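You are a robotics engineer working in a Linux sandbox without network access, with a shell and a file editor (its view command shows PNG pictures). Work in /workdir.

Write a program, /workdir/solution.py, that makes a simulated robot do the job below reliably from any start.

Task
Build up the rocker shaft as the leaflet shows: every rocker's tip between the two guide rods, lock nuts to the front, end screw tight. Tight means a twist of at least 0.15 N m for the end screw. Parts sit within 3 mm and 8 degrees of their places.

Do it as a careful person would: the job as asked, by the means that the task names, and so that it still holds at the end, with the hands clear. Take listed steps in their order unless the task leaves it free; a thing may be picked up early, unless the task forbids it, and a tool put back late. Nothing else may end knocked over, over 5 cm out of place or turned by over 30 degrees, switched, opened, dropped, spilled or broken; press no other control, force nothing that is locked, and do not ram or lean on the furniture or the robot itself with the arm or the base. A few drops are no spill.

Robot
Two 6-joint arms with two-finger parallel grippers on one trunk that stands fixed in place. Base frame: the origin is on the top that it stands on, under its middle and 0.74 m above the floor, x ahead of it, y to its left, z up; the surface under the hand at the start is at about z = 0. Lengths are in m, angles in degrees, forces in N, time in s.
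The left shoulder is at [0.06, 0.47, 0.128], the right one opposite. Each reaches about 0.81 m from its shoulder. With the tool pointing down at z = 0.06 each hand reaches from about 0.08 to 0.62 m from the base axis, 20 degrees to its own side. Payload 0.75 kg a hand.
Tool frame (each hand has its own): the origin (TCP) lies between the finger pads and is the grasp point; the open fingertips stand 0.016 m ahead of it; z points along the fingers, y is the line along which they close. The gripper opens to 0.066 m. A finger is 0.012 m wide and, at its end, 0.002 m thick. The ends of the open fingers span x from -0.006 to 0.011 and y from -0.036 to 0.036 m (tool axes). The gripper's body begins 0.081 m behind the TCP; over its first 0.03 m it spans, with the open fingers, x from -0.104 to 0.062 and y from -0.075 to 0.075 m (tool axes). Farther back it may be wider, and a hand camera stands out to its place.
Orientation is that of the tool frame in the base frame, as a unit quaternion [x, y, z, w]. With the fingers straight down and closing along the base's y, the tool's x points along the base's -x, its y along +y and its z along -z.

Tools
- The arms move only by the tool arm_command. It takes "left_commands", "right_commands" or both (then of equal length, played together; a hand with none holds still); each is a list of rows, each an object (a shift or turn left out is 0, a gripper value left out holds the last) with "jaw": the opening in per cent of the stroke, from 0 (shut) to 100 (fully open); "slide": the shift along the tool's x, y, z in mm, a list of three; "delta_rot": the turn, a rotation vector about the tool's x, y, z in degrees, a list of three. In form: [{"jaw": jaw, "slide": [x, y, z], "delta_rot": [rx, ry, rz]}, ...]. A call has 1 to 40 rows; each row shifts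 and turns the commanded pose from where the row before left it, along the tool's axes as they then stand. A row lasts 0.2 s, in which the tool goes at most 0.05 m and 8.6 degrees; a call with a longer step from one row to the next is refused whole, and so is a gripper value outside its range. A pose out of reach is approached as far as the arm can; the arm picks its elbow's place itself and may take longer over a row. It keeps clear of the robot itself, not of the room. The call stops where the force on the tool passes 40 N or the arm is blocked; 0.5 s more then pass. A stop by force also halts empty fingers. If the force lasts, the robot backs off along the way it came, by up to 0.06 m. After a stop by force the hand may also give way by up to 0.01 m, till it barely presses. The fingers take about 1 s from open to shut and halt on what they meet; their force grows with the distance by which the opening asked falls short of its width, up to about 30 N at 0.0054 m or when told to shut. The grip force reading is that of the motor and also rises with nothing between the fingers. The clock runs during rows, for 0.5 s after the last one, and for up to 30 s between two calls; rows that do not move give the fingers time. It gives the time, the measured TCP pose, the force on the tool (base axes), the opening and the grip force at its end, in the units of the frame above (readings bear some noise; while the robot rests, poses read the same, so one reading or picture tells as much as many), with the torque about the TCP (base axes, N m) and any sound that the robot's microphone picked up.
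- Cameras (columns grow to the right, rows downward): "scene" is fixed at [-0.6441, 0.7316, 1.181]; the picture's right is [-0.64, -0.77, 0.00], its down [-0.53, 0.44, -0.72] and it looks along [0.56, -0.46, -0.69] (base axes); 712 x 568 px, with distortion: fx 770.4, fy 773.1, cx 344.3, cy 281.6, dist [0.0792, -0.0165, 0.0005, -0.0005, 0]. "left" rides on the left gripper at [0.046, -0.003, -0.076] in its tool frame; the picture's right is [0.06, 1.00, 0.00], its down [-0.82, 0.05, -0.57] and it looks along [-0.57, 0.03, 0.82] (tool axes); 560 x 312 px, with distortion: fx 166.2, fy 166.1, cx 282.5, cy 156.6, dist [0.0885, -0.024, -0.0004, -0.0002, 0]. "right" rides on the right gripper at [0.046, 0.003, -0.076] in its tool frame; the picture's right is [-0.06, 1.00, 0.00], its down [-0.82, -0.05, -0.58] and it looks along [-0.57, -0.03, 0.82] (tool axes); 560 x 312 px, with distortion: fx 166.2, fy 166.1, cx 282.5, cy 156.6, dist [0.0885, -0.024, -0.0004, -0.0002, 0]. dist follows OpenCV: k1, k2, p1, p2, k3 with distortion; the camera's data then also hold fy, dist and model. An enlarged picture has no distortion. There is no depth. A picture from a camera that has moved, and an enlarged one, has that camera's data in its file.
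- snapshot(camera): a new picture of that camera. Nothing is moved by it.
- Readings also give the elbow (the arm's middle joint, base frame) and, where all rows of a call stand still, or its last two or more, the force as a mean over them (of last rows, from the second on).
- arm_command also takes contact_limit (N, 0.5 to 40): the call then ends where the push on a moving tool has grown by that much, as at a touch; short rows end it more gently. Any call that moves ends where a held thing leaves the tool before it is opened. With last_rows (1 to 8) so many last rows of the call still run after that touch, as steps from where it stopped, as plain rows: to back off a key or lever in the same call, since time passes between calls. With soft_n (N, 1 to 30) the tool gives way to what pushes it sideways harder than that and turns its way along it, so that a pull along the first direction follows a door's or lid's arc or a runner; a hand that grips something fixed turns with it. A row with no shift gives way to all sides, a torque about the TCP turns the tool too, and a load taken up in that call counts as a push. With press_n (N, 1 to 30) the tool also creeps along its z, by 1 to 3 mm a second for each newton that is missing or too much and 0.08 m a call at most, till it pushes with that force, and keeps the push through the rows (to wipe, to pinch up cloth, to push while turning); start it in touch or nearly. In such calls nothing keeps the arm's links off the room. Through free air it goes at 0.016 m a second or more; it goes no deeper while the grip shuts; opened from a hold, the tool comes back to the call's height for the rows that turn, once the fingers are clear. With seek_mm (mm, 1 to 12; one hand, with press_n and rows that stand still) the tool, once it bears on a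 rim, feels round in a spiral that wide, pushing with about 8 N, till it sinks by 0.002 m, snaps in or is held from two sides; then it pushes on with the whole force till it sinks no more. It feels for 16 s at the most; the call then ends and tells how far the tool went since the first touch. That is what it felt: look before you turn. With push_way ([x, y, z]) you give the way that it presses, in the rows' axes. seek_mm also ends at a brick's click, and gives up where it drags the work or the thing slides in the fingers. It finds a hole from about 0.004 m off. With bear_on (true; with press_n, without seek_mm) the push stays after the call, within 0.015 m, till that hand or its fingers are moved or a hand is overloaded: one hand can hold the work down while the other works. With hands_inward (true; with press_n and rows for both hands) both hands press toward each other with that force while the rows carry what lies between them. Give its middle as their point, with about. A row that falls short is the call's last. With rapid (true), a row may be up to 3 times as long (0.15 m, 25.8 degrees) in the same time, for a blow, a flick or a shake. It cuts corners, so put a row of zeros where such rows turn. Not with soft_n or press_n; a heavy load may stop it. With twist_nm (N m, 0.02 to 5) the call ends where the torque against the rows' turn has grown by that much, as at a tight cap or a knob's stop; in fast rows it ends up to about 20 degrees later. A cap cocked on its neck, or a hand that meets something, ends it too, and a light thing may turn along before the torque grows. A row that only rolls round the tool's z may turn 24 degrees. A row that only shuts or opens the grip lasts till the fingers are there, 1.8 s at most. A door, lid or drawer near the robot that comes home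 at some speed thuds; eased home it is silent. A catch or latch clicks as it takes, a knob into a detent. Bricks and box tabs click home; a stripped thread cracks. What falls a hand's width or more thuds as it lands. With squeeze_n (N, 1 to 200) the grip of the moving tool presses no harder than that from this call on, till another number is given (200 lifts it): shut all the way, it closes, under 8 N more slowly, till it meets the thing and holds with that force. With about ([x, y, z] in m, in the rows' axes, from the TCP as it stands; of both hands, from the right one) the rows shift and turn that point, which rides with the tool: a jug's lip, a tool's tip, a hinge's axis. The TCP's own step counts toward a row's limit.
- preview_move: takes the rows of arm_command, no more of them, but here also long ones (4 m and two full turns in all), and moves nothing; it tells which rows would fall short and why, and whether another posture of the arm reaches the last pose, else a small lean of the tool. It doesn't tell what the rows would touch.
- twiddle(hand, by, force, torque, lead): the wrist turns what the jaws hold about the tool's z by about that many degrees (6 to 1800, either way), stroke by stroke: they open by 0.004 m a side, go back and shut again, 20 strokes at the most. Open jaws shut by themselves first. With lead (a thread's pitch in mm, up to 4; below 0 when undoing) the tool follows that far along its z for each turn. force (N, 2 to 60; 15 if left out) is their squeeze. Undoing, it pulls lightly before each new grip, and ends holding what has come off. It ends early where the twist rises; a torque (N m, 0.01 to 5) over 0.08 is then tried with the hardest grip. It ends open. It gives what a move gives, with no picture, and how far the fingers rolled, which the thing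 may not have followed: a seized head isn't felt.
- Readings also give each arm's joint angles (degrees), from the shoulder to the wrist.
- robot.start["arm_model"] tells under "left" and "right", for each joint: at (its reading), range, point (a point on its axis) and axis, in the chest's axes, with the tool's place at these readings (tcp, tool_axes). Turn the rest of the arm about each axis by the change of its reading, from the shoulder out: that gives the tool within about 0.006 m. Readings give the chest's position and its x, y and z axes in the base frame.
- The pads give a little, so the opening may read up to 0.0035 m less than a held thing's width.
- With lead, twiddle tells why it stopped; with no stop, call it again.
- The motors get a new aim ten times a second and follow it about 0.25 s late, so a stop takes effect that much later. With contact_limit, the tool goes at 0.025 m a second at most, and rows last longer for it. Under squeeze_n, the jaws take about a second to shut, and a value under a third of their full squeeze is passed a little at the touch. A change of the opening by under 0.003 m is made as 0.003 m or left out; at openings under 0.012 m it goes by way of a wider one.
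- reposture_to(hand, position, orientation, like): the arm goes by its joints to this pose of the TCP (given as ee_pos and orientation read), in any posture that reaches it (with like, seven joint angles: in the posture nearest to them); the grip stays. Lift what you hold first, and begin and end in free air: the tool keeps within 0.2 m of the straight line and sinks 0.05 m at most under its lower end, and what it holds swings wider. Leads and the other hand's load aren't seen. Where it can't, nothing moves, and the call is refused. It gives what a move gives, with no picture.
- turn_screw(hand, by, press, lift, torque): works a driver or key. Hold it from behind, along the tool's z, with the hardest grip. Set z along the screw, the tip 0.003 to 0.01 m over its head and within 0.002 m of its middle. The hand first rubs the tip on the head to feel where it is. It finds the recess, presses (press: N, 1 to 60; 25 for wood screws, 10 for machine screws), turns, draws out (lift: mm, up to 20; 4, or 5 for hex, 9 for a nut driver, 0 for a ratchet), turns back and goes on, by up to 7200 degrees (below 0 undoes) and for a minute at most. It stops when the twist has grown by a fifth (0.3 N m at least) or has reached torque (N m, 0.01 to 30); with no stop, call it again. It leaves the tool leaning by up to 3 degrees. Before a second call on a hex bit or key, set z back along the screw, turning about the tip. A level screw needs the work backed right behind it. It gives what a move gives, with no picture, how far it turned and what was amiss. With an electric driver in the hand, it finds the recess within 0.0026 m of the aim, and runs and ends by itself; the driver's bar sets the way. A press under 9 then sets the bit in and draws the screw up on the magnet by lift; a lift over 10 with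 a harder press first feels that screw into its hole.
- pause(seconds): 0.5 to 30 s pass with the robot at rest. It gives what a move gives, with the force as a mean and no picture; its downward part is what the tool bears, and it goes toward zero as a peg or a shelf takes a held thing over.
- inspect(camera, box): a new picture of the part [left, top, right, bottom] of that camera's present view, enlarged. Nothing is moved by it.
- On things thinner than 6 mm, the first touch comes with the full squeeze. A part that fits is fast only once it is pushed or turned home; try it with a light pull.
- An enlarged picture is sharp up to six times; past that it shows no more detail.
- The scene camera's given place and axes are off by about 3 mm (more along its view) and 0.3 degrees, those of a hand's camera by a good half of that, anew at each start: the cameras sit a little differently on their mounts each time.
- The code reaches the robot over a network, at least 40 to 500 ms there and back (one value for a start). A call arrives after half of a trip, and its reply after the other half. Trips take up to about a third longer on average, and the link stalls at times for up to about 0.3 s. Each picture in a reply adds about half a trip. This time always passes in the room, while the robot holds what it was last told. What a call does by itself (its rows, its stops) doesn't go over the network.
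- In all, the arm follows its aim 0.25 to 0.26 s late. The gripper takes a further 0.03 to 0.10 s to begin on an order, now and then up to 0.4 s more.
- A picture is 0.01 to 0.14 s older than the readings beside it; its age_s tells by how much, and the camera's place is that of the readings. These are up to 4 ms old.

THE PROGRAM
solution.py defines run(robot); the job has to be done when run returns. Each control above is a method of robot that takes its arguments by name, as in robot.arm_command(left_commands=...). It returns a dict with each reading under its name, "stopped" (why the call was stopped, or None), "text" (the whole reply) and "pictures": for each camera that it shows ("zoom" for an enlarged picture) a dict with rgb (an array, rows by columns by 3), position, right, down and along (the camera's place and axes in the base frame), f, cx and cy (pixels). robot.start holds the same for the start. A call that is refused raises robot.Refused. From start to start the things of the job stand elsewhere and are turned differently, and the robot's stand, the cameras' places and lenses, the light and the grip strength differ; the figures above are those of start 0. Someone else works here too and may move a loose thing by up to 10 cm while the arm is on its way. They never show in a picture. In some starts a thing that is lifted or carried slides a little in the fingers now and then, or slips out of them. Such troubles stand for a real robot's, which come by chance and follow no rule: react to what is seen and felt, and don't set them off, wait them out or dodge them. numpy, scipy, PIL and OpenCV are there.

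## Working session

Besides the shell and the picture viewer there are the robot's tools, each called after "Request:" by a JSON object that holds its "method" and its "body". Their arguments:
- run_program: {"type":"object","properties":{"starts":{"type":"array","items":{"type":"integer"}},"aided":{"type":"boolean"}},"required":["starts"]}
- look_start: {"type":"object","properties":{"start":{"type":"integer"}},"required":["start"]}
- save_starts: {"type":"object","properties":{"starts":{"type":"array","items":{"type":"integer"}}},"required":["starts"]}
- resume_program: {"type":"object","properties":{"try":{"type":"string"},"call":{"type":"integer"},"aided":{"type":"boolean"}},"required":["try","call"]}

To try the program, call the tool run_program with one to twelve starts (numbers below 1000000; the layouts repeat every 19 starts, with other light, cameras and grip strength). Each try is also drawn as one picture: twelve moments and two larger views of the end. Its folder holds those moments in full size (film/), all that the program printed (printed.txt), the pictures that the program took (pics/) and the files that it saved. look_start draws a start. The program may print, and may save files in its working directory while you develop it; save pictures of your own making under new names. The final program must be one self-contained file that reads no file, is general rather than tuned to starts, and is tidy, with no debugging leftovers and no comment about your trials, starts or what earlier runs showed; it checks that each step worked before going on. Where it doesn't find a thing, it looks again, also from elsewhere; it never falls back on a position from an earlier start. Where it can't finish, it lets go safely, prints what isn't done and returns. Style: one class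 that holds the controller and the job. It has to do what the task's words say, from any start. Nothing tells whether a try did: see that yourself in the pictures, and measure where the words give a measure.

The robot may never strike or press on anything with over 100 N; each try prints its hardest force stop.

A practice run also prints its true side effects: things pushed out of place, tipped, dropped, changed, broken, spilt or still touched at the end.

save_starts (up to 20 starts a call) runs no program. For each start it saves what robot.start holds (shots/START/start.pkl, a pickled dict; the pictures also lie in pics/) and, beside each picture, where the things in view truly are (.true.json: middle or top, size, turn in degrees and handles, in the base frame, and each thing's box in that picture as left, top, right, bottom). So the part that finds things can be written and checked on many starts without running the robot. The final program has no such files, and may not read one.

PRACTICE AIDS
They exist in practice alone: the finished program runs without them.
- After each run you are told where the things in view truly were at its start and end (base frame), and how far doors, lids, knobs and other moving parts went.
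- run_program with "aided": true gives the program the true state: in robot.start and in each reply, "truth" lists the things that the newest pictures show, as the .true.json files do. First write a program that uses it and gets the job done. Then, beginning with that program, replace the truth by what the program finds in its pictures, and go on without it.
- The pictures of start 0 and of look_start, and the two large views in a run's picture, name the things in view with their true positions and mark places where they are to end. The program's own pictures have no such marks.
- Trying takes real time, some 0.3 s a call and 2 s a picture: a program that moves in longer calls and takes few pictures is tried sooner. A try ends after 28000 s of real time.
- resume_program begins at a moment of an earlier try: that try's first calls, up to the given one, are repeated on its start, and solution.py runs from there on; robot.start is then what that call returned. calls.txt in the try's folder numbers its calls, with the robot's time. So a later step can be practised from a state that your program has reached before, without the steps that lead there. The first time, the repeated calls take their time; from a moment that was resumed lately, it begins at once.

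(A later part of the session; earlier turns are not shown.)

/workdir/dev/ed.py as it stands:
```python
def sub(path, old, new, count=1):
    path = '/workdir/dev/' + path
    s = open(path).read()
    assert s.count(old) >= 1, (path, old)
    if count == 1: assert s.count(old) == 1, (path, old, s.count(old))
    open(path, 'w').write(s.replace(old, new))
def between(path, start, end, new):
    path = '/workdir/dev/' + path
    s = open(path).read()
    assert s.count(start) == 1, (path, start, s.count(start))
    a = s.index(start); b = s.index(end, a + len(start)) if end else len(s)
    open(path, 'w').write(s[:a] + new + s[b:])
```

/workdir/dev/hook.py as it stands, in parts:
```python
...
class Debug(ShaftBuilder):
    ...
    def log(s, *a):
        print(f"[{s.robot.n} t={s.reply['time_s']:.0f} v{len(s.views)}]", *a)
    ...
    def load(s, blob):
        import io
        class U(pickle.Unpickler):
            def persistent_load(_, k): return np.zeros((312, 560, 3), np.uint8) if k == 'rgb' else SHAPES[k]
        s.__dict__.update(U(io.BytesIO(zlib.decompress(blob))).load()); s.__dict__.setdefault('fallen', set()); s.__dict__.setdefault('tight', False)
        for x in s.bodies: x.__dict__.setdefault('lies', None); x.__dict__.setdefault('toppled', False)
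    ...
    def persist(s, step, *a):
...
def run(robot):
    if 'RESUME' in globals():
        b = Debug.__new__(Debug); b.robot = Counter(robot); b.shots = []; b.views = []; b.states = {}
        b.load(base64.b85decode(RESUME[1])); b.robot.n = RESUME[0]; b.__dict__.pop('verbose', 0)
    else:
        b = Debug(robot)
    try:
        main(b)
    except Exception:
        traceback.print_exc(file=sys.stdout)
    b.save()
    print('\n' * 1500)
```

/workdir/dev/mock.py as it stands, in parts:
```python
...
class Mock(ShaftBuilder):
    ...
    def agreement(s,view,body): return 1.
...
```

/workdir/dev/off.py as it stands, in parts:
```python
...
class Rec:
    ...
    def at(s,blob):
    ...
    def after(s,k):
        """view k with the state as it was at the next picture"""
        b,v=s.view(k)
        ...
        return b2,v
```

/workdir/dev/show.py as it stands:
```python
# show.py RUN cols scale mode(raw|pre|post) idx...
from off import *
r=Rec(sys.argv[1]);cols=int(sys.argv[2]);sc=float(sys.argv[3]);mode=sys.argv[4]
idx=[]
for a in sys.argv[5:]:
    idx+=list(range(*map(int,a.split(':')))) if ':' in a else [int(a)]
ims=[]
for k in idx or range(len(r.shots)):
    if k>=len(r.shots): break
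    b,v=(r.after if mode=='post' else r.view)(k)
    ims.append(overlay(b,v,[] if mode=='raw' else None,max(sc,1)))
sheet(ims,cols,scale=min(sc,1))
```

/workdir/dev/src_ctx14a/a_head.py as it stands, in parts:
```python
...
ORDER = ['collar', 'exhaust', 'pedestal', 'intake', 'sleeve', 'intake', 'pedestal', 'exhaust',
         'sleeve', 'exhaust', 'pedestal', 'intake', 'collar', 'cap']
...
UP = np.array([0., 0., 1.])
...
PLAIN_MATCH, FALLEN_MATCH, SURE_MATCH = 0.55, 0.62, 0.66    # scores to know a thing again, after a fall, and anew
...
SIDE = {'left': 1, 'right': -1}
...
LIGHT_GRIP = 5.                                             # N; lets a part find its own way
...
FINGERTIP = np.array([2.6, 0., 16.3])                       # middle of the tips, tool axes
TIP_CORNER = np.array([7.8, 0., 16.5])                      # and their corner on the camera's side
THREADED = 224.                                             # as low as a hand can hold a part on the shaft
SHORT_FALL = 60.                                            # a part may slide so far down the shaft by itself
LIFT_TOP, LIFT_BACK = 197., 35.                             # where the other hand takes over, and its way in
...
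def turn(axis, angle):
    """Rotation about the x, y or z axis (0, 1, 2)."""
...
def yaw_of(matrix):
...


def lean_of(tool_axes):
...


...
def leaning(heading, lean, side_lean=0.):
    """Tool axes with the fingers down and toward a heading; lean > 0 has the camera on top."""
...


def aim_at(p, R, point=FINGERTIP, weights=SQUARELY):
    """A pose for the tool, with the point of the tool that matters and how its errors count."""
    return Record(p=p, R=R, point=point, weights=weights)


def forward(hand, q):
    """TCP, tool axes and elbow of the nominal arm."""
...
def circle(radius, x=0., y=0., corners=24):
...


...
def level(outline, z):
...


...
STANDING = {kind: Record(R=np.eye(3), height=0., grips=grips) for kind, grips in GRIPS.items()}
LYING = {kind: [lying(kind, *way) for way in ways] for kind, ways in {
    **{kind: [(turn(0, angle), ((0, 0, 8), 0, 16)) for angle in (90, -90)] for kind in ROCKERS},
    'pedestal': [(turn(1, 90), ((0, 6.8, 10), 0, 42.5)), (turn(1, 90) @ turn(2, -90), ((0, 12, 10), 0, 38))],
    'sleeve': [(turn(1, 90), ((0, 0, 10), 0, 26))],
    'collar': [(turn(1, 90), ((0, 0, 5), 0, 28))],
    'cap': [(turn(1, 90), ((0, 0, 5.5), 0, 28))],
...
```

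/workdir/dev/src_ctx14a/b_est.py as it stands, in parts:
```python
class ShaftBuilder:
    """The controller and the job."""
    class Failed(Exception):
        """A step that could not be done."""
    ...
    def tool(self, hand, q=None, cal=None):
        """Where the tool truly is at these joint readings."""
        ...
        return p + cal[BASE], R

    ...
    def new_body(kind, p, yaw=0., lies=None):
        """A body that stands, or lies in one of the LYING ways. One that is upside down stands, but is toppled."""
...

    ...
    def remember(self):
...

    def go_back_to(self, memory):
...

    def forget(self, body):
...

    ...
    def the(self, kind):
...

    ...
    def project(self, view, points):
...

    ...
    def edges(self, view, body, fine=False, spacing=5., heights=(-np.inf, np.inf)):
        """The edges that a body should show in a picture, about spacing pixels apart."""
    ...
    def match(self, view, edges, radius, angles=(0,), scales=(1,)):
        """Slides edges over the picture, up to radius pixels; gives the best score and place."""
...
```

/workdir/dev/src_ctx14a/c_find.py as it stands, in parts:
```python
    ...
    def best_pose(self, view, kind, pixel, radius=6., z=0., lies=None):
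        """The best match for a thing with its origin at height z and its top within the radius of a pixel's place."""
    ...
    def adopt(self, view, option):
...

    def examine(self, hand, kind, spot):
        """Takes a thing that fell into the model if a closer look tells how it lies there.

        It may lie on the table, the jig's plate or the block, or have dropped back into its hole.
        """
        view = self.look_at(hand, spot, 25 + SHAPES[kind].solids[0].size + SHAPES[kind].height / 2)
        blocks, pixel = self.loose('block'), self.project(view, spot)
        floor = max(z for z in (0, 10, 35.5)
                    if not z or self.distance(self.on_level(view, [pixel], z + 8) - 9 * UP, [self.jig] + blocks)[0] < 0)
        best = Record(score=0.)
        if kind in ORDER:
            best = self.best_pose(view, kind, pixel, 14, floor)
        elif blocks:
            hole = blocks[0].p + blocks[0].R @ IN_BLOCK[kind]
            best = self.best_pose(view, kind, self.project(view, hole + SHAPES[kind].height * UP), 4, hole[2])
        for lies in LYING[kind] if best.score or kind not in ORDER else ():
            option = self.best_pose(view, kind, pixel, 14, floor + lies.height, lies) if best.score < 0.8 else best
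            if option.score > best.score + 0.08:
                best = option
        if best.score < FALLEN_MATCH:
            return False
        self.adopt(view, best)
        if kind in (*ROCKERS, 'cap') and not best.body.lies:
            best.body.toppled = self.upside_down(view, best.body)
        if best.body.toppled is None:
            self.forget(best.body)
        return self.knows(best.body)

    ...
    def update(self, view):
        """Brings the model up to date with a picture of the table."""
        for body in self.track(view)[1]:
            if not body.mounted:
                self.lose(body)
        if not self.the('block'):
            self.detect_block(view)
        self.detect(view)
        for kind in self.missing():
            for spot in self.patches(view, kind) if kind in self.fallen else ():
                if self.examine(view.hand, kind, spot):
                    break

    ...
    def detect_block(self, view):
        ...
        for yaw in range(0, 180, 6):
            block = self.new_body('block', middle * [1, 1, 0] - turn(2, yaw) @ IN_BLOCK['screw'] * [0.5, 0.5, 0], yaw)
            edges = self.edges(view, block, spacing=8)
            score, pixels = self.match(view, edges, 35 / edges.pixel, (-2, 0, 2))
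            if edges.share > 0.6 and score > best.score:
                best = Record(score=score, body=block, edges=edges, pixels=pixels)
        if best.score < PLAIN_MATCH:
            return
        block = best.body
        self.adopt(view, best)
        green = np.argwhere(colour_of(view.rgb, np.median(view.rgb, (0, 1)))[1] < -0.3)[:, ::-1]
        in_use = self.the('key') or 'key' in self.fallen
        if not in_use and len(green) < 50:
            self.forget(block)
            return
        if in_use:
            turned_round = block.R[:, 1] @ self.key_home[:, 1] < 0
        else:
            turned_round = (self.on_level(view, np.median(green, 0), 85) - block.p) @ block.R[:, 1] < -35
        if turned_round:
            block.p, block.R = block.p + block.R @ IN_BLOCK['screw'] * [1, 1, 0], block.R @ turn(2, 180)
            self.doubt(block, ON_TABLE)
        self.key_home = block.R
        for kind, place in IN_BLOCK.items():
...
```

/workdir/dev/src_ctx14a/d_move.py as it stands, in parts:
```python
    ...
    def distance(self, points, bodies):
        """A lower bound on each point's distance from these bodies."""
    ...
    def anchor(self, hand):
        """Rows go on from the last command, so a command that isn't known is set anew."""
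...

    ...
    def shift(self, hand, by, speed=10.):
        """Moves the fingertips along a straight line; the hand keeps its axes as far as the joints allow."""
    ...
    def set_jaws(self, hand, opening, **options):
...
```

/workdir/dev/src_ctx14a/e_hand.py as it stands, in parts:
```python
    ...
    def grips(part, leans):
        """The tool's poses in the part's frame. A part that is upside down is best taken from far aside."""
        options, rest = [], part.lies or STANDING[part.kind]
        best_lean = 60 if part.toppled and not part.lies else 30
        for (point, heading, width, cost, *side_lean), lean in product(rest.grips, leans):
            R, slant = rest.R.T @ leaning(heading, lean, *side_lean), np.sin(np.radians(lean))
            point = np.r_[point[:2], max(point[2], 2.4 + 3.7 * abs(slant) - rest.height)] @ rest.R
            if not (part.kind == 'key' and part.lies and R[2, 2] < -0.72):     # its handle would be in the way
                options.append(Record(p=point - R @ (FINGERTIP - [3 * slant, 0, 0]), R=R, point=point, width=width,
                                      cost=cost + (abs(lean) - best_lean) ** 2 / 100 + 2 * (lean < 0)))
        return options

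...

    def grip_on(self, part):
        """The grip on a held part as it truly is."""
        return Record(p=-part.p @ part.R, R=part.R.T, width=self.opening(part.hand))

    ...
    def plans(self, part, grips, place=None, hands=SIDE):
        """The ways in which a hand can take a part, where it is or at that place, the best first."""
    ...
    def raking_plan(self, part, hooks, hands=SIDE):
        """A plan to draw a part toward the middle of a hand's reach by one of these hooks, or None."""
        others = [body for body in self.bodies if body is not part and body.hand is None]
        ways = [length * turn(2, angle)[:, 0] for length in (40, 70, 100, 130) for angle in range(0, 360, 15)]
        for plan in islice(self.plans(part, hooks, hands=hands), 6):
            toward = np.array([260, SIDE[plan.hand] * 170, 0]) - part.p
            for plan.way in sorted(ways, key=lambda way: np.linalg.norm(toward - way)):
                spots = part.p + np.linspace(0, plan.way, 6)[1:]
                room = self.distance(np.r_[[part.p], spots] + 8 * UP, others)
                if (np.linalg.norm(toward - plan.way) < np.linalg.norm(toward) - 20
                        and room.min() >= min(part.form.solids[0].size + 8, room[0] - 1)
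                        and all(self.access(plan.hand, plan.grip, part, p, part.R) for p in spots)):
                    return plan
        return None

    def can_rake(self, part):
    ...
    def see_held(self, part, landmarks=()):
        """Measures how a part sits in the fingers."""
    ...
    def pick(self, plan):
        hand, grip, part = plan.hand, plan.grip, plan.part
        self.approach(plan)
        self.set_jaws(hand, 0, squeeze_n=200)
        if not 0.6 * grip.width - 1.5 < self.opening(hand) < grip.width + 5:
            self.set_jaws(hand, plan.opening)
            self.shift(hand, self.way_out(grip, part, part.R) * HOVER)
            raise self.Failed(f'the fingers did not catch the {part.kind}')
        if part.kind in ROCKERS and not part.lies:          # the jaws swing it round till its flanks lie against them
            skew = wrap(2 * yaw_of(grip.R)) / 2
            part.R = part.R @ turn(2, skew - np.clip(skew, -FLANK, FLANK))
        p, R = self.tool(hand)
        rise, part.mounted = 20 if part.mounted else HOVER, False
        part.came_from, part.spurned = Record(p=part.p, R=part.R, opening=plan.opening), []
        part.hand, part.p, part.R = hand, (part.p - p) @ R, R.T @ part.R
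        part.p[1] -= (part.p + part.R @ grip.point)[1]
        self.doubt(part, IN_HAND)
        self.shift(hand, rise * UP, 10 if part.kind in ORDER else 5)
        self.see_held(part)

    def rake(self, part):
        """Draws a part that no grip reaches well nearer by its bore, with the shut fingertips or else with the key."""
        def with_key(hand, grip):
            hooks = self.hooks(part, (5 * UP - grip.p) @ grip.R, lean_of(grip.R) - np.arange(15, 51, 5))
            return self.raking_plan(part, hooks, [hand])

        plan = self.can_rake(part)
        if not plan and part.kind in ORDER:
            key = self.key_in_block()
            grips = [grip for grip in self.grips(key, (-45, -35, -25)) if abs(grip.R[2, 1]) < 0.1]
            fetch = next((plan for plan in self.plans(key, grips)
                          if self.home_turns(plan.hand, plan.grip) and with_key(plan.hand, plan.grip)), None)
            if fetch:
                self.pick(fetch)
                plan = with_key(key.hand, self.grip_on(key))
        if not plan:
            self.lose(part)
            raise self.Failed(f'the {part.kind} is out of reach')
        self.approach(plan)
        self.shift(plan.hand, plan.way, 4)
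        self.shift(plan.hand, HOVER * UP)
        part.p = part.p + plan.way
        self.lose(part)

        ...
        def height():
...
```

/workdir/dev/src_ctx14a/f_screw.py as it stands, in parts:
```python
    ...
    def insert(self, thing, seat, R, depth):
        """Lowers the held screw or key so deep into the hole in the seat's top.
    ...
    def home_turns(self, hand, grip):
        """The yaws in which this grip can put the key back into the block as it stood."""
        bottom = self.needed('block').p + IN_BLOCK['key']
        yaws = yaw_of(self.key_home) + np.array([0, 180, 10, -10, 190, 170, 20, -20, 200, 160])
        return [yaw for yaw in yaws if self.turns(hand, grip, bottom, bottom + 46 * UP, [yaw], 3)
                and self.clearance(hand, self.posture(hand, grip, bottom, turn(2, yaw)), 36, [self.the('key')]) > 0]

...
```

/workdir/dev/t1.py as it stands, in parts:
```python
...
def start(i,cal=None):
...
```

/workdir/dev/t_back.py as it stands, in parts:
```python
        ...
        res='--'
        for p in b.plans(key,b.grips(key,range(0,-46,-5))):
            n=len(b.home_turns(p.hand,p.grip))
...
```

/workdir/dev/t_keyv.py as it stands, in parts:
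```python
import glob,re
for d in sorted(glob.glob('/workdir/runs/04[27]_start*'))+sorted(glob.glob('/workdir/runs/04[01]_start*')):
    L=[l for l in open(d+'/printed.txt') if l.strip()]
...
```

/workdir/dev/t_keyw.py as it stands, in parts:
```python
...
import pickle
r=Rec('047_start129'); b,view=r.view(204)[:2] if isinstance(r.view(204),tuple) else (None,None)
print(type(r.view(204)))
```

```bash
cd /workdir/dev; python3 - <<'E'
from ed import *
between('src/e_hand.py','''            if not (part.kind == 'key' and part.lies and R[2, 2] < -0.72):''','''    def grip_on(''',
'''            grip = Record(p=point - R @ (FINGERTIP - [3 * slant, 0, 0]), R=R, point=point, width=width,
                          cost=cost + (abs(lean) - best_lean) ** 2 / 100 + 2 * (lean < 0))
            handle_in_the_way, tip_unseen = R[2, 2] < -0.72, above_view(-grip.p @ R)
            if part.kind != 'key' or not (handle_in_the_way if part.lies else tip_unseen):
                options.append(grip)
        return options

    @staticmethod
    def hooks(part, tip, leans):
        """Grips of no width that put a tip, given in tool axes, into a part's bore, or press it on one that lies."""
        rest = (part.lies or STANDING[part.kind]).R
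        heights = part.form.corners @ rest[2]
        top = part.form.corners[heights > heights.max() - 1].mean(0) if part.lies else part.form.height * UP
        ways = [(rest.T @ leaning(heading, lean), lean) for heading, lean in product(range(0, 360, 10), leans)]
        return [Record(p=top - 4 * rest[2] - R @ tip, R=R, width=0, cost=(lean / 25) ** 2 + 2 * (lean < 0))
                for R, lean in ways if part.lies or part.kind in ORDER]

''')
sub('src/a_head.py','''def aim_at(''','''def above_view(point):
    """Whether a point, in tool axes, lies at or beyond the upper rim of the hand's pictures."""
    x, _, z = point - CAMERA
    return x > 0.1 * z


def aim_at(''')
sub('src/a_head.py','''TIP_CORNER = np.array([7.8, 0., 16.5])                      # and their corner on the camera's side
''','''TIP_CORNER = np.array([7.8, 0., 16.5])                      # and their corner on the camera's side
CAMERA = np.array([46., 0., -76.])
''')
E
sed -i 's/range(0,-46,-5)/range(0,-56,-5)/' t_back.py
python3 - <<'E'
import sys; sys.path.insert(0,'/workdir/dev')
from off import *
k=ShaftBuilder.new_body('key',(0,0,0))
for lean in (-40,-45,-46,-50):
    print(lean,[(-g.p@g.R).round() for g in ShaftBuilder.grips(k,[lean])][:3])
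E
(timeout 550 python3 t_back.py 8 1 > /tmp/a.txt 2>&1 &  timeout 550 python3 t_back.py 10 14 > /tmp/b.txt 2>&1; wait); cat /tmp/a.txt /tmp/b.txt
cat > t_hook.py <<'E'
from off import *
r=Rec('047_start125')
for k in (178,188,199):
    b,v=r.after(k); cap=b.the('cap'); t=time.time()
    p=b.can_rake(cap); print(k,'finger',p and (p.hand,p.cost,p.way,lean_of(cap.R@p.grip.R)),time.time()-t)
    key=b.the('key')
    def with_key(hand, grip):
        return b.raking_plan(cap, b.hooks(cap, (5 * UP - grip.p) @ grip.R, lean_of(grip.R) - np.arange(15, 51, 5)), [hand])
    grips = [grip for grip in b.grips(key, (-45, -35, -25)) if abs(grip.R[2, 1]) < 0.1]
    for plan in b.plans(key,grips):
        p=with_key(plan.hand,plan.grip); print('  key',plan.hand,lean_of(plan.grip.R),len(b.home_turns(plan.hand,plan.grip)),p and (p.cost,p.way,lean_of(cap.R@p.grip.R)))
E
python3 t_hook.py
```

```text
-40 [array([51.,  0., 71.]), array([ 24., -54.,  65.]), array([24., 54., 65.])]
-45 [array([56.,  0., 67.]), array([ 29., -54.,  63.]), array([29., 54., 63.])]
-46 [array([57.,  0., 66.]), array([ 29., -54.,  62.]), array([29., 54., 62.])]
-50 [array([ 33., -54.,  61.]), array([33., 54., 61.]), array([ 33., -54.,  61.])]
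8 15 14 12 12 12 6 5 17 13 12 13 13
1 15 14 12 12 12 6 5 6 8 12 13 13
10 15 14 12 12 13 few few 16 12 12 13 13
14 15 14 12 12 12 6 5 5 8 12 13 13
178 finger None 0.33594703674316406
  key right -25.000000000000004 10 (np.float64(13.089862031690755), array([  65.  , -112.58,    0.  ]), np.float64(-50.00013009691201))
  key right -25.000000000000004 10 (np.float64(13.089862031690755), array([  65.  , -112.58,    0.  ]), np.float64(-50.00013009691201))
  key right -34.99999999999999 10 (np.float64(13.759268578050843), array([  65.  , -112.58,    0.  ]), np.float64(-55.000130096912))
  key right -34.99999999999999 10 (np.float64(13.759268578050843), array([  65.  , -112.58,    0.  ]), np.float64(-55.000130096912))
  key right -45.00000000000001 10 (np.float64(15.474979428418212), array([  65.  , -112.58,    0.  ]), np.float64(-60.000130096912024))
  key right -45.00000000000001 10 (np.float64(15.474979428418212), array([  65.  , -112.58,    0.  ]), np.float64(-60.000130096912024))
188 finger None 0.31926941871643066
  key right -25.000000000000004 10 (np.float64(13.513552326744652), array([ 91.92, -91.92,   0.  ]), np.float64(-54.999948873491775))
  key right -25.000000000000004 10 (np.float64(13.513552326744652), array([ 91.92, -91.92,   0.  ]), np.float64(-54.999948873491775))
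  key right -34.99999999999999 10 (np.float64(15.314278806285145), array([ 91.92, -91.92,   0.  ]), np.float64(-59.999948873491796))
  key right -34.99999999999999 10 (np.float64(15.314278806285145), array([ 91.92, -91.92,   0.  ]), np.float64(-59.999948873491796))
  key right -45.00000000000001 10 (np.float64(17.1649261698201), array([ 91.92, -91.92,   0.  ]), np.float64(-64.99994887349179))
  key right -45.00000000000001 10 (np.float64(17.1649261698201), array([ 91.92, -91.92,   0.  ]), np.float64(-64.99994887349179))
199 finger None 0.3149840831756592
  key right -25.000000000000004 10 (np.float64(13.481331018201367), array([ 91.92, -91.92,   0.  ]), np.float64(-54.99990121926487))
  key right -25.000000000000004 10 (np.float64(13.481331018201367), array([ 91.92, -91.92,   0.  ]), np.float64(-54.99990121926487))
  key right -34.99999999999999 10 (np.float64(15.19395392673016), array([ 91.92, -91.92,   0.  ]), np.float64(-54.99985653798176))
  key right -34.99999999999999 10 (np.float64(15.19395392673016), array([ 91.92, -91.92,   0.  ]), np.float64(-54.99985653798176))
  key right -45.00000000000001 10 (np.float64(17.11079453694684), array([ 91.92, -91.92,   0.  ]), np.float64(-64.99990121926488))
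  key right -45.00000000000001 10 (np.float64(17.11079453694684), array([ 91.92, -91.92,   0.  ]), np.float64(-64.99990121926488))
```

```bash
cd /workdir/dev; python3 - <<'E'
from ed import *
sub('src/f_screw.py','''        yaws = yaw_of(self.key_home) + np.array([0, 180, 10, -10, 190, 170, 20, -20, 200, 160])
''','''        yaws = [yaw_of(self.key_home) + off + half for off in (0, 10, -10, 18, -18, 25, -25) for half in (0, 180)]
''')
sub('src/e_hand.py','''            hooks = self.hooks(part, (5 * UP - grip.p) @ grip.R, lean_of(grip.R) - np.arange(15, 51, 5))
            return self.raking_plan(part, hooks, [hand])
''','''            tip = ((0 if part.lies else 5) * UP - grip.p) @ grip.R
            return self.raking_plan(part, self.hooks(part, tip, lean_of(grip.R) - np.arange(15, 51, 5)), [hand])
''')
sub('src/e_hand.py','''        """Draws a part that no grip reaches well nearer by its bore, with the shut fingertips or else with the key."""''',
'''        """Draws a part that no grip reaches well nearer, with the shut fingertips or else with the key."""''')
sub('src/e_hand.py','''        self.shift(hand, rise * UP, 10 if part.kind in ORDER else 5)
        self.see_held(part)
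''','''        self.draw_up(hand, p[2] + rise, 10 if part.kind in ORDER else 5)
        self.see_held(part)

    def draw_up(self, hand, z, speed):
        """Lifts the hand to that height. A load that jams in its hole is eased, so that it can right itself."""
        for _ in range(3):
            self.shift(hand, (z - self.tool(hand)[0][2]) * UP, speed)
            if self.tool(hand)[0][2] > z - 12:
                return
            self.anchor(hand)
            for squeeze in (LIGHT_GRIP, 200):
                self.set_jaws(hand, 0, squeeze_n=squeeze)
        raise self.Failed('the load does not come up')
''')
E
python3 - <<'E'
import sys; sys.path.insert(0,'/workdir/dev')
from off import *
# how far below the aim does a lift end, over all recorded picks?
v=[]
for d in sorted(glob.glob('/workdir/runs/04[27]_start*')):
    r=Rec(d.split('/')[-1])
    for hand,cmd,q,goal,prev,ok,held,who in r.moves:
        if who=='shift' and held and ok:
            dz=forward(hand,goal)[0][2]-forward(hand,q)[0][2]; v.append((round(dz,1),d[-7:]))
print(len(v),sorted(v)[-12:])
r=Rec('047_start125')
for k in (235,):
    b,view=r.view(k); b2,_=r.after(k); c=b2.the('cap'); e=b2.edges(view,c); print(b2.match(view,e,2)[0],b2.agreement(view,c))
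r=Rec('047_start129'); b2,view=r.after(255); c=b2.the('block'); e=b2.edges(view,c); print(b2.match(view,e,2)[0],b2.agreement(view,c),e.share)
E
```

```text
257 [(np.float64(2.3), 'tart133'), (np.float64(2.4), 'tart126'), (np.float64(2.4), 'tart129'), (np.float64(2.7), 'tart127'), (np.float64(2.7), 'tart131'), (np.float64(2.9), 'tart125'), (np.float64(2.9), 'tart131'), (np.float64(2.9), 'tart132'), (np.float64(3.3), 'tart126'), (np.float64(4.1), 'tart131'), (np.float64(8.9), 'tart124'), (np.float64(19.6), 'tart130')]
0.5825591210146557 0.6111111111111112
0.36721954315562494 0.45714285714285713 0.38461538461538464
```

```bash
cd /workdir/dev; python3 - <<'E'
from off import *
v=[]
for d in sorted(glob.glob('/workdir/runs/04[27]_start*')):
    r=Rec(d.split('/')[-1])
    for k,s in enumerate(r.shots[:-1]):
        if s['where'].startswith('detect_block'):
            b2,view=r.after(k); c=b2.the('block')
            if c is not None: v.append((d[-3:],k,round(b2.agreement(view,c),2),round(b2.edges(view,c).share,2)))
print(str(v).replace('np.float64','').replace("'",''))
r=Rec('047_start125')
for k,s in enumerate(r.shots[:-1]):
    if s['where'].startswith('examine') and k>200:
        b2,_=r.after(k); c=b2.the('cap')
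        if c is not None and c.p[2]>30:
            b,view=r.view(k); px=b.project(view,c.p+c.R[:,2]*5.5)
            print(k,round(b.best_pose(view,'cap',px,14,c.p[2],LYING['cap'][0]).score,2),end='; ')
E
```

```text
[(112, 17, (1.0), (0.95)), (113, 19, (1.0), (0.95)), (114, 19, (1.0), (0.8)), (115, 14, (0.99), (0.87)), (116, 17, (0.99), (0.83)), (117, 14, (1.0), (0.94)), (118, 17, (1.0), (0.95)), (119, 17, (1.0), (0.74)), (120, 17, (1.0), (0.89)), (121, 17, (0.9), (0.77)), (122, 17, (1.0), (0.68)), (123, 17, (1.0), (0.94)), (124, 17, (1.0), (0.68)), (125, 17, (0.98), (0.96)), (126, 28, (0.98), (0.95)), (127, 10, (0.99), (0.95)), (128, 19, (0.88), (0.65)), (129, 19, (1.0), (0.96)), (129, 255, (0.46), (0.38)), (129, 280, (0.47), (0.37)), (129, 299, (1.0), (0.92)), (129, 306, (0.47), (0.4)), (129, 315, (0.42), (0.39)), (129, 324, (0.59), (0.37)), (129, 351, (0.5), (0.37)), (129, 370, (1.0), (0.91)), (129, 378, (0.31), (0.57)), (129, 399, (0.39), (0.34)), (129, 418, (1.0), (0.95)), (129, 425, (0.44), (0.4)), (129, 434, (0.39), (0.4)), (129, 443, (0.41), (0.37)), (130, 17, (1.0), (0.74)), (131, 17, (0.99), (0.95)), (132, 19, (1.0), (0.95)), (133, 19, (1.0), (0.78)), (134, 17, (0.97), (0.67)), (135, 17, (0.97), (0.84))]
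235 0.64; 283 0.64; 290 0.65; 
```

```bash
cd /workdir/dev; python3 - <<'E'
from ed import *
sub('src/c_find.py','''        block = best.body
        self.adopt(view, best)
''','''        block, memory = best.body, self.remember()
        self.adopt(view, best)
''')
sub('src/c_find.py','''        if not in_use and len(green) < 50:
            self.forget(block)
            return
''','''        if self.agreement(view, block) < 0.72 or not in_use and len(green) < 50:
            self.go_back_to(memory)
            return
''')
sub('src/c_find.py','''        if best.score < FALLEN_MATCH:
            return False
''','''        if best.score < FALLEN_MATCH + 0.1 * (kind in ORDER and floor > 30):    # the block's corners look much alike
            return False
''')
E
cat > res.py <<'E'
# res.py RUN CALL [RUN CALL ...] -> /workdir/dev/resume.txt (the state is chosen by the robot's time)
from off import *
out={}
for run,n in zip(sys.argv[1::2],map(int,sys.argv[2::2])):
    r=Rec(run)
    blob=r.states[n] if n in r.states else next(r.blob(k) for k,s in enumerate(r.shots) if s['n']==n)
    out[r.at(blob).reply['time_s']]=(n,base64.b85encode(blob).decode()); print(run,n,r.at(blob).reply['time_s'])
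open('/workdir/dev/resume.txt','w').write('\n\nRESUME = %r\n'%out)
E
python3 - <<'E'
from ed import *
sub('hook.py','''        b.load(base64.b85decode(RESUME[1])); b.robot.n = RESUME[0];''','''        n, blob = RESUME[min(RESUME, key=lambda t: abs(t - robot.start['time_s']))]
        b.load(base64.b85decode(blob)); b.robot.n = n;''')
E
cat > e19.py <<'E'


def main(b):
    steps = []
    if len(b.stack) < 14:
        steps = [(b.mount, 14), (b.check_seat,)]
    else:
        steps = [(b.put_key_back,)]
    for step in steps + [(b.clear_hands,)]:
        b.persist(*step)
    b.log('DONE')
E
python3 - <<'E'
from off import *
r=Rec('047_start125'); print([(s['n'],s['where'][:12]) for s in r.shots[173:182]])
print([ (n,name) for n,name,kw,rep in r.calls if 565<n<578])
E
python3 res.py 047_start125 575 047_start129 746 047_start130 775; ./mk.sh dev/resume.txt dev/e19.py; awk 'length>120{print FILENAME": "FNR}' src/*.py; sed -n 570,578p ../runs/047_start125/calls.txt | cut -c1-100
```

```text
[(565, 'close_up<see'), (571, 'look_over<se'), (572, 'examine<upda'), (573, 'examine<upda'), (574, 'look_over<se'), (575, 'examine<upda'), (576, 'look_over<se'), (581, 'look_over<su'), (582, 'look_over<su')]
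[(566, 'arm_command'), (567, 'arm_command'), (568, 'arm_command'), (569, 'reposture_to'), (570, 'arm_command'), (571, 'inspect'), (572, 'inspect'), (573, 'inspect'), (574, 'inspect'), (575, 'inspect'), (576, 'inspect'), (577, 'arm_command')]
047_start125 575 904.7
047_start129 746 1360.4
047_start130 775 1193.8
built
570 904.7 s arm_command
571 904.8 s inspect
572 905.2 s inspect
573 905.8 s inspect
574 906.4 s inspect
575 906.9 s inspect
576 907.5 s inspect
577 911.4 s arm_command
578 912.6 s arm_command
```

Request:
{"method": "resume_program", "body": {"try": "047_start125", "call": 575, "aided": true}}

```text
start 125: the program ran to its end; ended at 1922 s after 637 calls; force stops 0; side effects: none; picture: runs/048_start125/film.png
truly, at the start (base frame, m): thrust collar middle [0.068, -0.074, 0.005], turned -68.0 degrees; exhaust rocker middle [-0.02, 0.187, 0.008], turned -99.0 degrees; shaft pedestal middle [0.098, -0.15, 0.01], turned -68.0 degrees; intake rocker middle [0.048, 0.121, 0.008], turned -108.0 degrees; spacer sleeve middle [-0.002, -0.115, 0.01], turned -56.0 degrees; intake rocker middle [0.138, 0.205, 0.008], turned -85.0 degrees; shaft pedestal middle [0.265, -0.07, 0.01], turned -94.0 degrees; exhaust rocker middle [0.063, 0.273, 0.008], turned -55.0 degrees; spacer sleeve middle [0.235, -0.154, 0.01], turned -58.0 degrees; exhaust rocker middle [0.205, 0.357, 0.008], turned -62.0 degrees; shaft pedestal middle [0.334, -0.02, 0.01], turned -56.0 degrees; intake rocker middle [0.304, 0.07, 0.008], turned -127.0 degrees; thrust collar middle [0.184, -0.061, 0.005], turned -90.0 degrees; shaft end cap middle [0.342, -0.106, 0.006], turned -73.0 degrees; end screw middle [0.22, -0.283, 0.031], turned -79.0 degrees; leaflet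 middle [0.438, 0.43, 0.133], turned -89.0 degrees
truly, at the end (base frame, m): thrust collar middle [0.15, 0.055, 0.247], turned -124.0 degrees; exhaust rocker middle [0.149, 0.049, 0.198], turned -90.0 degrees; shaft pedestal middle [0.157, 0.055, 0.144], turned -93.0 degrees; intake rocker middle [0.149, 0.049, 0.234], turned -90.0 degrees; spacer sleeve middle [0.15, 0.055, 0.18], turned -134.0 degrees; intake rocker middle [0.149, 0.049, 0.126], turned -93.0 degrees; shaft pedestal middle [0.157, 0.055, 0.216], turned -89.0 degrees; exhaust rocker middle [0.149, 0.049, 0.162], turned -92.0 degrees; spacer sleeve middle [0.15, 0.056, 0.108], turned -178.0 degrees; exhaust rocker middle [0.149, 0.049, 0.054], turned -86.0 degrees; shaft pedestal middle [0.157, 0.055, 0.072], turned -93.0 degrees; intake rocker middle [0.149, 0.049, 0.09], turned -89.0 degrees; thrust collar middle [0.15, 0.055, 0.041], turned -179.0 degrees; shaft end cap middle [0.091, -0.024, 0.014], turned -80.0 degrees; end screw middle [0.221, -0.281, 0.031], turned -78.0 degrees; screw block middle [0.254, -0.274, 0.018], turned -78.0 degrees
 a))); return super().persist(step, *a)
                                                                ~~~~~~~~~~~~~~~^^^^^^^^^^
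  File "solution.py", line 2316, in persist
    return step(*arguments)
  File "solution.py", line 1916, in mount
    part = self.fetch(kind)
  File "solution.py", line 1887, in fetch
    self.take_or_rake(self.search(f'the {kind}', lambda: self.loose(kind)))
    ~~~~~~~~~~~~~~~~~^^^^^^^^^^^^^^^^^^^^^^^^^^^^^^^^^^^^^^^^^^^^^^^^^^^^^^
  File "solution.py", line 1874, in take_or_rake
    self.rake(part)
    ~~~~~~~~~^^^^^^
  File "solution.py", line 1767, in rake
    self.approach(plan)
    ~~~~~~~~~~~~~^^^^^^
  File "solution.py", line 2430, in approach
    return super().approach(plan)
           ~~~~~~~~~~~~~~~~^^^^^^
  File "solution.py", line 1707, in approach
    look()
    ~~~~^^
  File "solution.py", line 1700, in look
    raise self.Failed(f'the {part.kind} is no longer where it was')
<run_path>.ShaftBuilder.Failed: the cap is no longer where it was
```

```bash
cd /workdir/runs; d=$(ls -d 048*); grep -v '^\s*$' $d/printed.txt | grep -E "NEW|LOSE|PICK|RAKE|FACE|MISHAP|PUT|LAND|DONE|Error|arm_command" | cut -c1-170 | uniq | head -30
```

```text
[646 t=972 v54] NEW cap [57.12 12.2  14.03] 60 LYING 90
[655 t=980 v61] PICK key [ 289.1  -279.37] yaw -80 right cost 3.5 36 lean -25 head -0 [ 21.58  -9.31 130.31  35.6   56.58 -93.64]
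[665 t=998 v65] RAKE [ 91.92 -91.92   0.  ] cap [54.01 13.42] yaw -148 right cost 17.0 0 lean -12 head -36 [  70.15    9.    119.78   82.29   40.82 -109.66]
[676 t=1022 v68] LOSE cap [145.59 -78.47  14.03]
[680 t=1031 v71] NEW cap [56.29 17.28 14.03] 48 LYING 90
[703 t=1062 v79] PICK key [ 288.28 -278.94] yaw -81 right cost 3.5 36 lean -25 head -0 [ 22.08  -9.17 130.54  36.03  56.36 -92.93]
[713 t=1074 v83] RAKE [ 91.92 -91.92   0.  ] cap [57.42  9.44] yaw -131 right cost 16.1 0 lean -12 head -35 [  69.66    9.19  120.29   83.84   41.95 -112.24]
[725 t=1099 v86] LOSE cap [149.4  -82.54  14.03]
[729 t=1108 v89] NEW cap [67.4   7.77 14.03] 48 LYING 90
[750 t=1137 v97] RAKE [ 91.92 -91.92   0.  ] cap [67.18  1.38] yaw -132 right cost 16.7 0 lean -11 head -32 [  70.31   20.23  122.02  103.09   41.64 -134.12]
[762 t=1164 v100] LOSE cap [159.3  -90.6   14.02]
[768 t=1175 v103] NEW cap [67.29  7.47 14.03] 48 LYING 90
[769 t=1175 v104] RAKE [ 91.92 -91.92   0.  ] cap [65.96  2.04] yaw -129 right cost 17.0 0 lean -11 head -32 [  70.48   20.23  121.97  103.51   41.08 -133.78]
[782 t=1212 v107] LOSE cap [158.1  -89.84  14.02]
[788 t=1223 v110] NEW cap [67.24  8.47 14.03] 48 LYING 90
[789 t=1223 v111] RAKE [ 91.92 -91.92   0.  ] cap [66.11  2.95] yaw -130 right cost 17.6 0 lean -11 head -32 [  70.43   20.41  121.62  103.14   41.2  -133.57]
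[802 t=1260 v114] LOSE cap [158.25 -89.04  14.02]
[808 t=1271 v117] NEW cap [67.42  9.93 14.03] 48 LYING 90
[809 t=1271 v118] RAKE [ 91.92 -91.92   0.  ] cap [66.11  4.67] yaw -130 right cost 18.4 0 lean -11 head -32 [  70.59   20.56  121.37  103.44   40.97 -133.42]
[822 t=1308 v121] LOSE cap [158.19 -87.31  14.02]
[828 t=1319 v124] NEW cap [67.14 10.88 14.03] 48 LYING 90
[829 t=1319 v125] RAKE [ 91.92 -91.92   0.  ] cap [65.84  5.48] yaw -128 right cost 18.5 0 lean -16 head -30 [  74.19   18.26  125.8   119.26   34.29 -140.06]
[845 t=1359 v128] LOSE cap [157.59 -86.57  14.02]
[851 t=1370 v131] NEW cap [67.05 12.06 14.03] 48 LYING 90
[852 t=1370 v132] RAKE [ 91.92 -91.92   0.  ] cap [65.81  6.59] yaw -130 right cost 18.6 0 lean -16 head -30 [  74.3    18.33  125.61  119.27   34.12 -140.05]
[867 t=1410 v135] LOSE cap [157.62 -85.39  14.02]
[867 t=1410 v135] MISHAP no grip on the cap reaches its place ['mount', 'fetch']
[873 t=1421 v138] NEW cap [66.08 13.35 14.03] 48 LYING 90
[874 t=1421 v139] RAKE [ 91.92 -91.92   0.  ] cap [65.58  6.97] yaw -130 right cost 18.5 0 lean -16 head -30 [  74.3    18.41  125.5   119.07   34.17 -139.87]
[888 t=1460 v142] LOSE cap [157.46 -85.    14.02]
```

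```bash
cd /workdir/dev; python3 show.py 048_start125 3 0.8 post 66 67 70 98 99 102; grep -v '^\s*$' ../runs/048_start125/printed.txt | grep -A14 "^\[750 .*RAKE" | cut -c1-170
```

```text
[750 t=1137 v97] RAKE [ 91.92 -91.92   0.  ] cap [67.18  1.38] yaw -132 right cost 16.7 0 lean -11 head -32 [  70.31   20.23  122.02  103.09   41.64 -134.12]
[751 t=1141 v97]  jaws 0 F=[3.3, 2.3, -3.4] T=[0.04, 0.08, 0.05] w=0.0 g=12.9
[754 t=1145 v99]  track cap ok p [67.37  1.31 14.02] axis [34.34 45.86] yaw -124.9 agree 0.96   jig [154.48  48.59]
[755 t=1148 v99]  slide [77.27 -4.38 49.  ] err [ 1.25  0.84  0.85  0.2  -0.49  0.07] F=[-0.2, 0.3, 4.7] T=[-0.17, -0.12, -0.08] w=0.0 g=12.7
[756 t=1148 v100]  track cap ok p [67.38  1.32 14.02] axis [33.97 46.14] yaw -126.7 agree 0.94   jig [154.47  48.59]
[757 t=1149 v100]  slide [77.32 -4.29 35.5 ] err [-2.66 -3.21 -6.31 -0.92 -0.34  0.39] F=[-3.8, -8.0, 7.3] T=[-0.09, 0.08, -0.2] w=0.0 g=13.3
[759 t=1152 v100]  settle [-2.66 -3.21 -6.81 -0.92 -0.34  0.39] -> [-1.06 -2.71 -6.36 -0.9  -0.29 -0.23] 2 moves
[762 t=1164 v100] LOSE cap [159.3  -90.6   14.02]
[763 t=1165 v100]  jaws 66.0 F=[-1.6, -1.4, -4.5] T=[0.05, -0.15, -0.1] w=66.1 g=0.0
[768 t=1175 v103] NEW cap [67.29  7.47 14.03] 48 LYING 90
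[769 t=1175 v104] RAKE [ 91.92 -91.92   0.  ] cap [65.96  2.04] yaw -129 right cost 17.0 0 lean -11 head -32 [  70.48   20.23  121.97  103.51   41.08 -133.78]
[770 t=1182 v104]  jaws 0 F=[1.0, 3.6, 0.0] T=[-0.13, -0.01, -0.01] w=0.3 g=0.1
[774 t=1194 v106]  track cap ok p [66.19  2.07 14.02] axis [34.35 45.86] yaw -122.5 agree 0.95   jig [154.47  48.6 ]
[775 t=1196 v106]  slide [76.08 -3.62 49.01] err [ 1.15  1.12  0.8   0.18 -0.02 -0.17] F=[-1.0, 2.3, 4.6] T=[-0.16, -0.08, -0.09] w=0.3 g=0.0
[776 t=1196 v107]  track cap ok p [66.18  2.08 14.02] axis [34.33 45.87] yaw -125.0 agree 0.90   jig [154.47  48.6 ]
```

View /workdir/v/a.png

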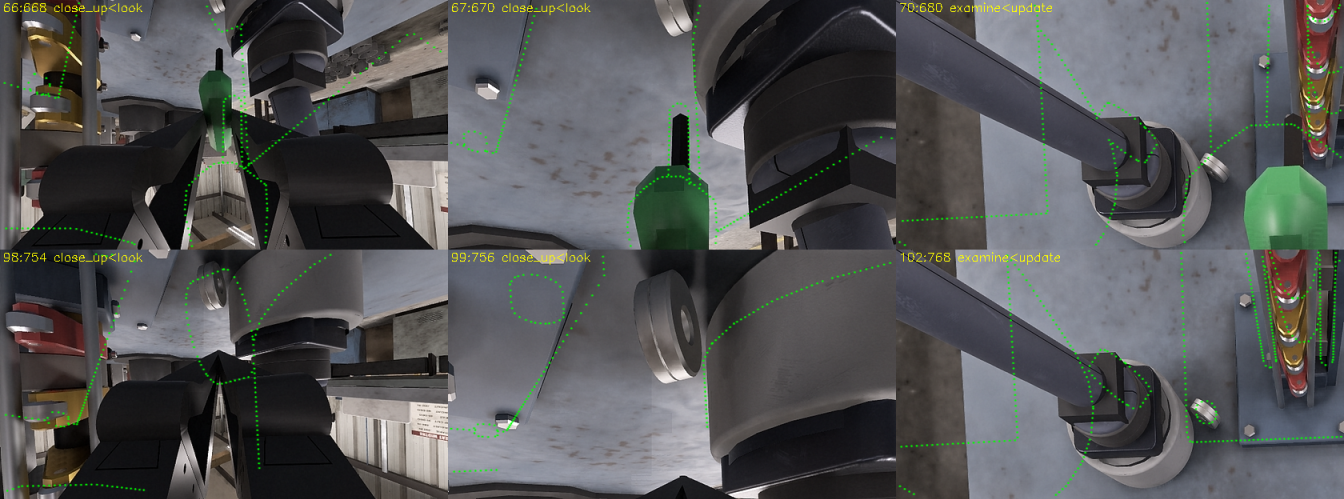

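```bash
cd /workdir/dev; python3 - <<'E'
from ed import *
between('src/e_hand.py','''        """Grips of no width that put a tip, given in tool axes, into a part's bore, or press''','''    def grip_on(''',
'''        """Grips of no width that put a tip, given in tool axes, into a part's bore or behind a part that lies.

        Each comes with the directions in which it can draw the part.
        """
        directions = level(circle(1), 0)
        places = [((part.form.height - 4) * UP, directions)] if part.kind in ORDER else []
        if part.lies:
            middle = part.form.corners.mean(0)
            spread = (middle - part.form.corners) @ part.R.T
            places = [(middle - ((spread @ way).max() + 7) * way @ part.R, [way])
                      for way in directions if way @ ([260, 0, 0] - part.p) > -60]
        rest = (part.lies or STANDING[part.kind]).R
        turns = [(rest.T @ leaning(heading, lean), lean) for heading, lean in product(range(0, 360, 10), leans)]
        return [Record(p=point - R @ tip, R=R, width=0, directions=ways, cost=(lean / 25) ** 2 + 2 * (lean < 0))
                for (point, ways), (R, lean) in product(places, turns)]

''')
sub('src/e_hand.py','''            tip = ((0 if part.lies else 5) * UP - grip.p) @ grip.R
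            return self.raking_plan(part, self.hooks(part, tip, lean_of(grip.R) - np.arange(15, 51, 5)), [hand])
''','''            hooks = self.hooks(part, (5 * UP - grip.p) @ grip.R, lean_of(grip.R) - np.arange(15, 51, 5))
            return self.raking_plan(part, hooks, [hand])
''')
sub('src/e_hand.py','''        ways = [length * turn(2, angle)[:, 0] for length in (40, 70, 100, 130) for angle in range(0, 360, 15)]
        for plan in islice(self.plans(part, hooks, hands=hands), 6):
            toward = np.array([260, SIDE[plan.hand] * 170, 0]) - part.p
''','''        for plan in islice(self.plans(part, hooks, hands=hands), 60 if part.lies else 6):
            toward = np.array([260, SIDE[plan.hand] * 170, 0]) - part.p
            ways = [length * direction for length in (40, 70, 100, 130) for direction in plan.grip.directions]
''')
E
cat > t_hook.py <<'E'
from off import *
for run,k in (('047_start125',178),('047_start125',199),('048_start125',102)):
    r=Rec(run)
    b,v=r.after(k); cap=b.the('cap'); t=time.time()
    p=b.can_rake(cap); print(k,'finger',p and (p.hand,p.cost,p.way,lean_of(cap.R@p.grip.R)),time.time()-t)
    key=b.the('key')
    def with_key(hand, grip):
        return b.raking_plan(cap, b.hooks(cap, (5 * UP - grip.p) @ grip.R, lean_of(grip.R) - np.arange(15, 51, 5)), [hand])
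    grips = [grip for grip in b.grips(key, (-45, -35, -25)) if abs(grip.R[2, 1]) < 0.1]
    for plan in list(b.plans(key,grips))[::2]:
        t=time.time();p=with_key(plan.hand,plan.grip); print('  key',plan.hand,round(lean_of(plan.grip.R)),p and (round(p.cost),p.way,round(lean_of(cap.R@p.grip.R))),round(time.time()-t,1))
E
python3 t_hook.py
```

```text
178 finger None 3.648108959197998
  key right -25 (16, array([  33.84, -126.29,    0.  ]), -60) 2.7
  key right -35 (18, array([  33.84, -126.29,    0.  ]), -65) 2.6
  key right -45 (20, array([  33.84, -126.29,    0.  ]), -70) 2.2
199 finger None 3.4134209156036377
  key right -25 (14, array([68.  , 18.22,  0.  ]), -55) 2.2
  key right -35 (17, array([  -0.  , -130.74,    0.  ]), -65) 2.3
  key right -45 (19, array([  -0.  , -130.74,    0.  ]), -70) 2.1
102 finger None 5.377624988555908
  key right -25 (13, array([  -0.  , -130.74,    0.  ]), -50) 2.8
  key right -35 (15, array([  -0.  , -130.74,    0.  ]), -50) 2.4
  key right -45 (16, array([  -0.  , -130.74,    0.  ]), -60) 1.7
```

```bash
cd /workdir/dev; python3 - <<'E'
from ed import *
sub('src/e_hand.py','''                room = self.distance(np.r_[[part.p], spots] + 8 * UP, others)
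''','''                room = self.distance(level(np.r_[[part.p], spots][:, :2], 8), others)
''')
E
python3 t_hook.py | grep -e -25; ./mk.sh dev/resume.txt dev/e19.py; awk 'length>120{print FILENAME": "FNR}' src/*.py
```

```text
  key right -25 (16, array([  33.84, -126.29,    0.  ]), -60) 2.7
  key right -25 (15, array([40.23,  0.  ,  0.  ]), -55) 2.6
  key right -25 (13, array([  -0.  , -130.74,    0.  ]), -50) 2.7
built
```

Request:
{"method": "resume_program", "body": {"try": "047_start125", "call": 575, "aided": true}}

```text
start 125: the program ran to its end; ended at 1236 s after 212 calls; force stops 0; side effects: none; picture: runs/049_start125/film.png
truly, at the start (base frame, m): thrust collar middle [0.068, -0.074, 0.005], turned -68.0 degrees; exhaust rocker middle [-0.02, 0.187, 0.008], turned -99.0 degrees; shaft pedestal middle [0.098, -0.15, 0.01], turned -68.0 degrees; intake rocker middle [0.048, 0.121, 0.008], turned -108.0 degrees; spacer sleeve middle [-0.002, -0.115, 0.01], turned -56.0 degrees; intake rocker middle [0.138, 0.205, 0.008], turned -85.0 degrees; shaft pedestal middle [0.265, -0.07, 0.01], turned -94.0 degrees; exhaust rocker middle [0.063, 0.273, 0.008], turned -55.0 degrees; spacer sleeve middle [0.235, -0.154, 0.01], turned -58.0 degrees; exhaust rocker middle [0.205, 0.357, 0.008], turned -62.0 degrees; shaft pedestal middle [0.334, -0.02, 0.01], turned -56.0 degrees; intake rocker middle [0.304, 0.07, 0.008], turned -127.0 degrees; thrust collar middle [0.184, -0.061, 0.005], turned -90.0 degrees; shaft end cap middle [0.342, -0.106, 0.006], turned -73.0 degrees; end screw middle [0.22, -0.283, 0.031], turned -79.0 degrees; leaflet middle [0.438, 0.43, 0.133], turned -89.0 degrees
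truly, at the end (base frame, m): thrust collar middle [0.15, 0.055, 0.247], turned -125.0 degrees; exhaust rocker middle [0.149, 0.049, 0.198], turned -90.0 degrees; shaft pedestal middle [0.157, 0.055, 0.144], turned -93.0 degrees; intake rocker middle [0.149, 0.049, 0.234], turned -90.0 degrees; spacer sleeve middle [0.15, 0.055, 0.18], turned -134.0 degrees; intake rocker middle [0.149, 0.049, 0.126], turned -93.0 degrees; shaft pedestal middle [0.157, 0.055, 0.216], turned -89.0 degrees; exhaust rocker middle [0.149, 0.049, 0.162], turned -92.0 degrees; spacer sleeve middle [0.15, 0.056, 0.108], turned -178.0 degrees; exhaust rocker middle [0.149, 0.049, 0.054], turned -86.0 degrees; shaft pedestal middle [0.157, 0.055, 0.072], turned -93.0 degrees; intake rocker middle [0.149, 0.049, 0.09], turned -89.0 degrees; shaft end cap middle [0.15, 0.055, 0.259], turned -178.0 degrees; end screw middle [0.22, -0.282, 0.031], turned -79.0 degrees; hex key middle [0.288, -0.269, 0.048], turned -79.0 degrees; screw block middle [0.254, -0.276, 0.018], turned -79.0 degrees
53.    50.33 265.98] axis [-0.01 -0.15] yaw -134.3 agree 0.99 inhand [-1.54 -0.82 22.73] jig [154.48  48.57]
[778 t=1223 v98]  settle [ 1.49 -1.76 -2.26 -0.15  0.01 -0.31] -> [-0.4  -0.2  -0.22  0.02  0.06  0.24] 3 moves
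[779 t=1223 v99]  track cap ok p [155.02  48.78 263.54] axis [-0.   -0.36] yaw -135.0 agree 1.00 inhand [-1.57 -0.81 22.89] jig [154.48  48.57]
[780 t=1224 v99]  nudge z 251.7 err [ 0.04  0.83 -3.42 -0.18  0.16 -0.23] F=[3.8, 13.4, 4.7] T=[-0.08, -0.04, -0.15] w=26.1 g=33.2
[781 t=1225 v99]  nudge z 251.7 err [-0.08  0.62 -0.91 -0.18  0.13 -0.12] F=[0.8, 1.1, 7.0] T=[0.01, -0.07, -0.07] w=26.1 g=32.6
[782 t=1227 v99]  jaws 0 F=[0.2, -0.9, 5.4] T=[0.05, -0.14, -0.12] w=26.7 g=7.4
[783 t=1228 v99]  jaws 35.7 F=[1.4, 0.8, 3.7] T=[0.09, 0.07, -0.03] w=35.7 g=0.0
[784 t=1230 v99] MARK check_seat 
[785 t=1230 v100]  track cap ok p [154.54  48.4  252.68] axis [ 0.01 -0.03] yaw -134.7 agree 1.00   jig [154.47  48.62]
[785 t=1230 v100] MARK clear_hands 
[787 t=1236 v100] DONE
```

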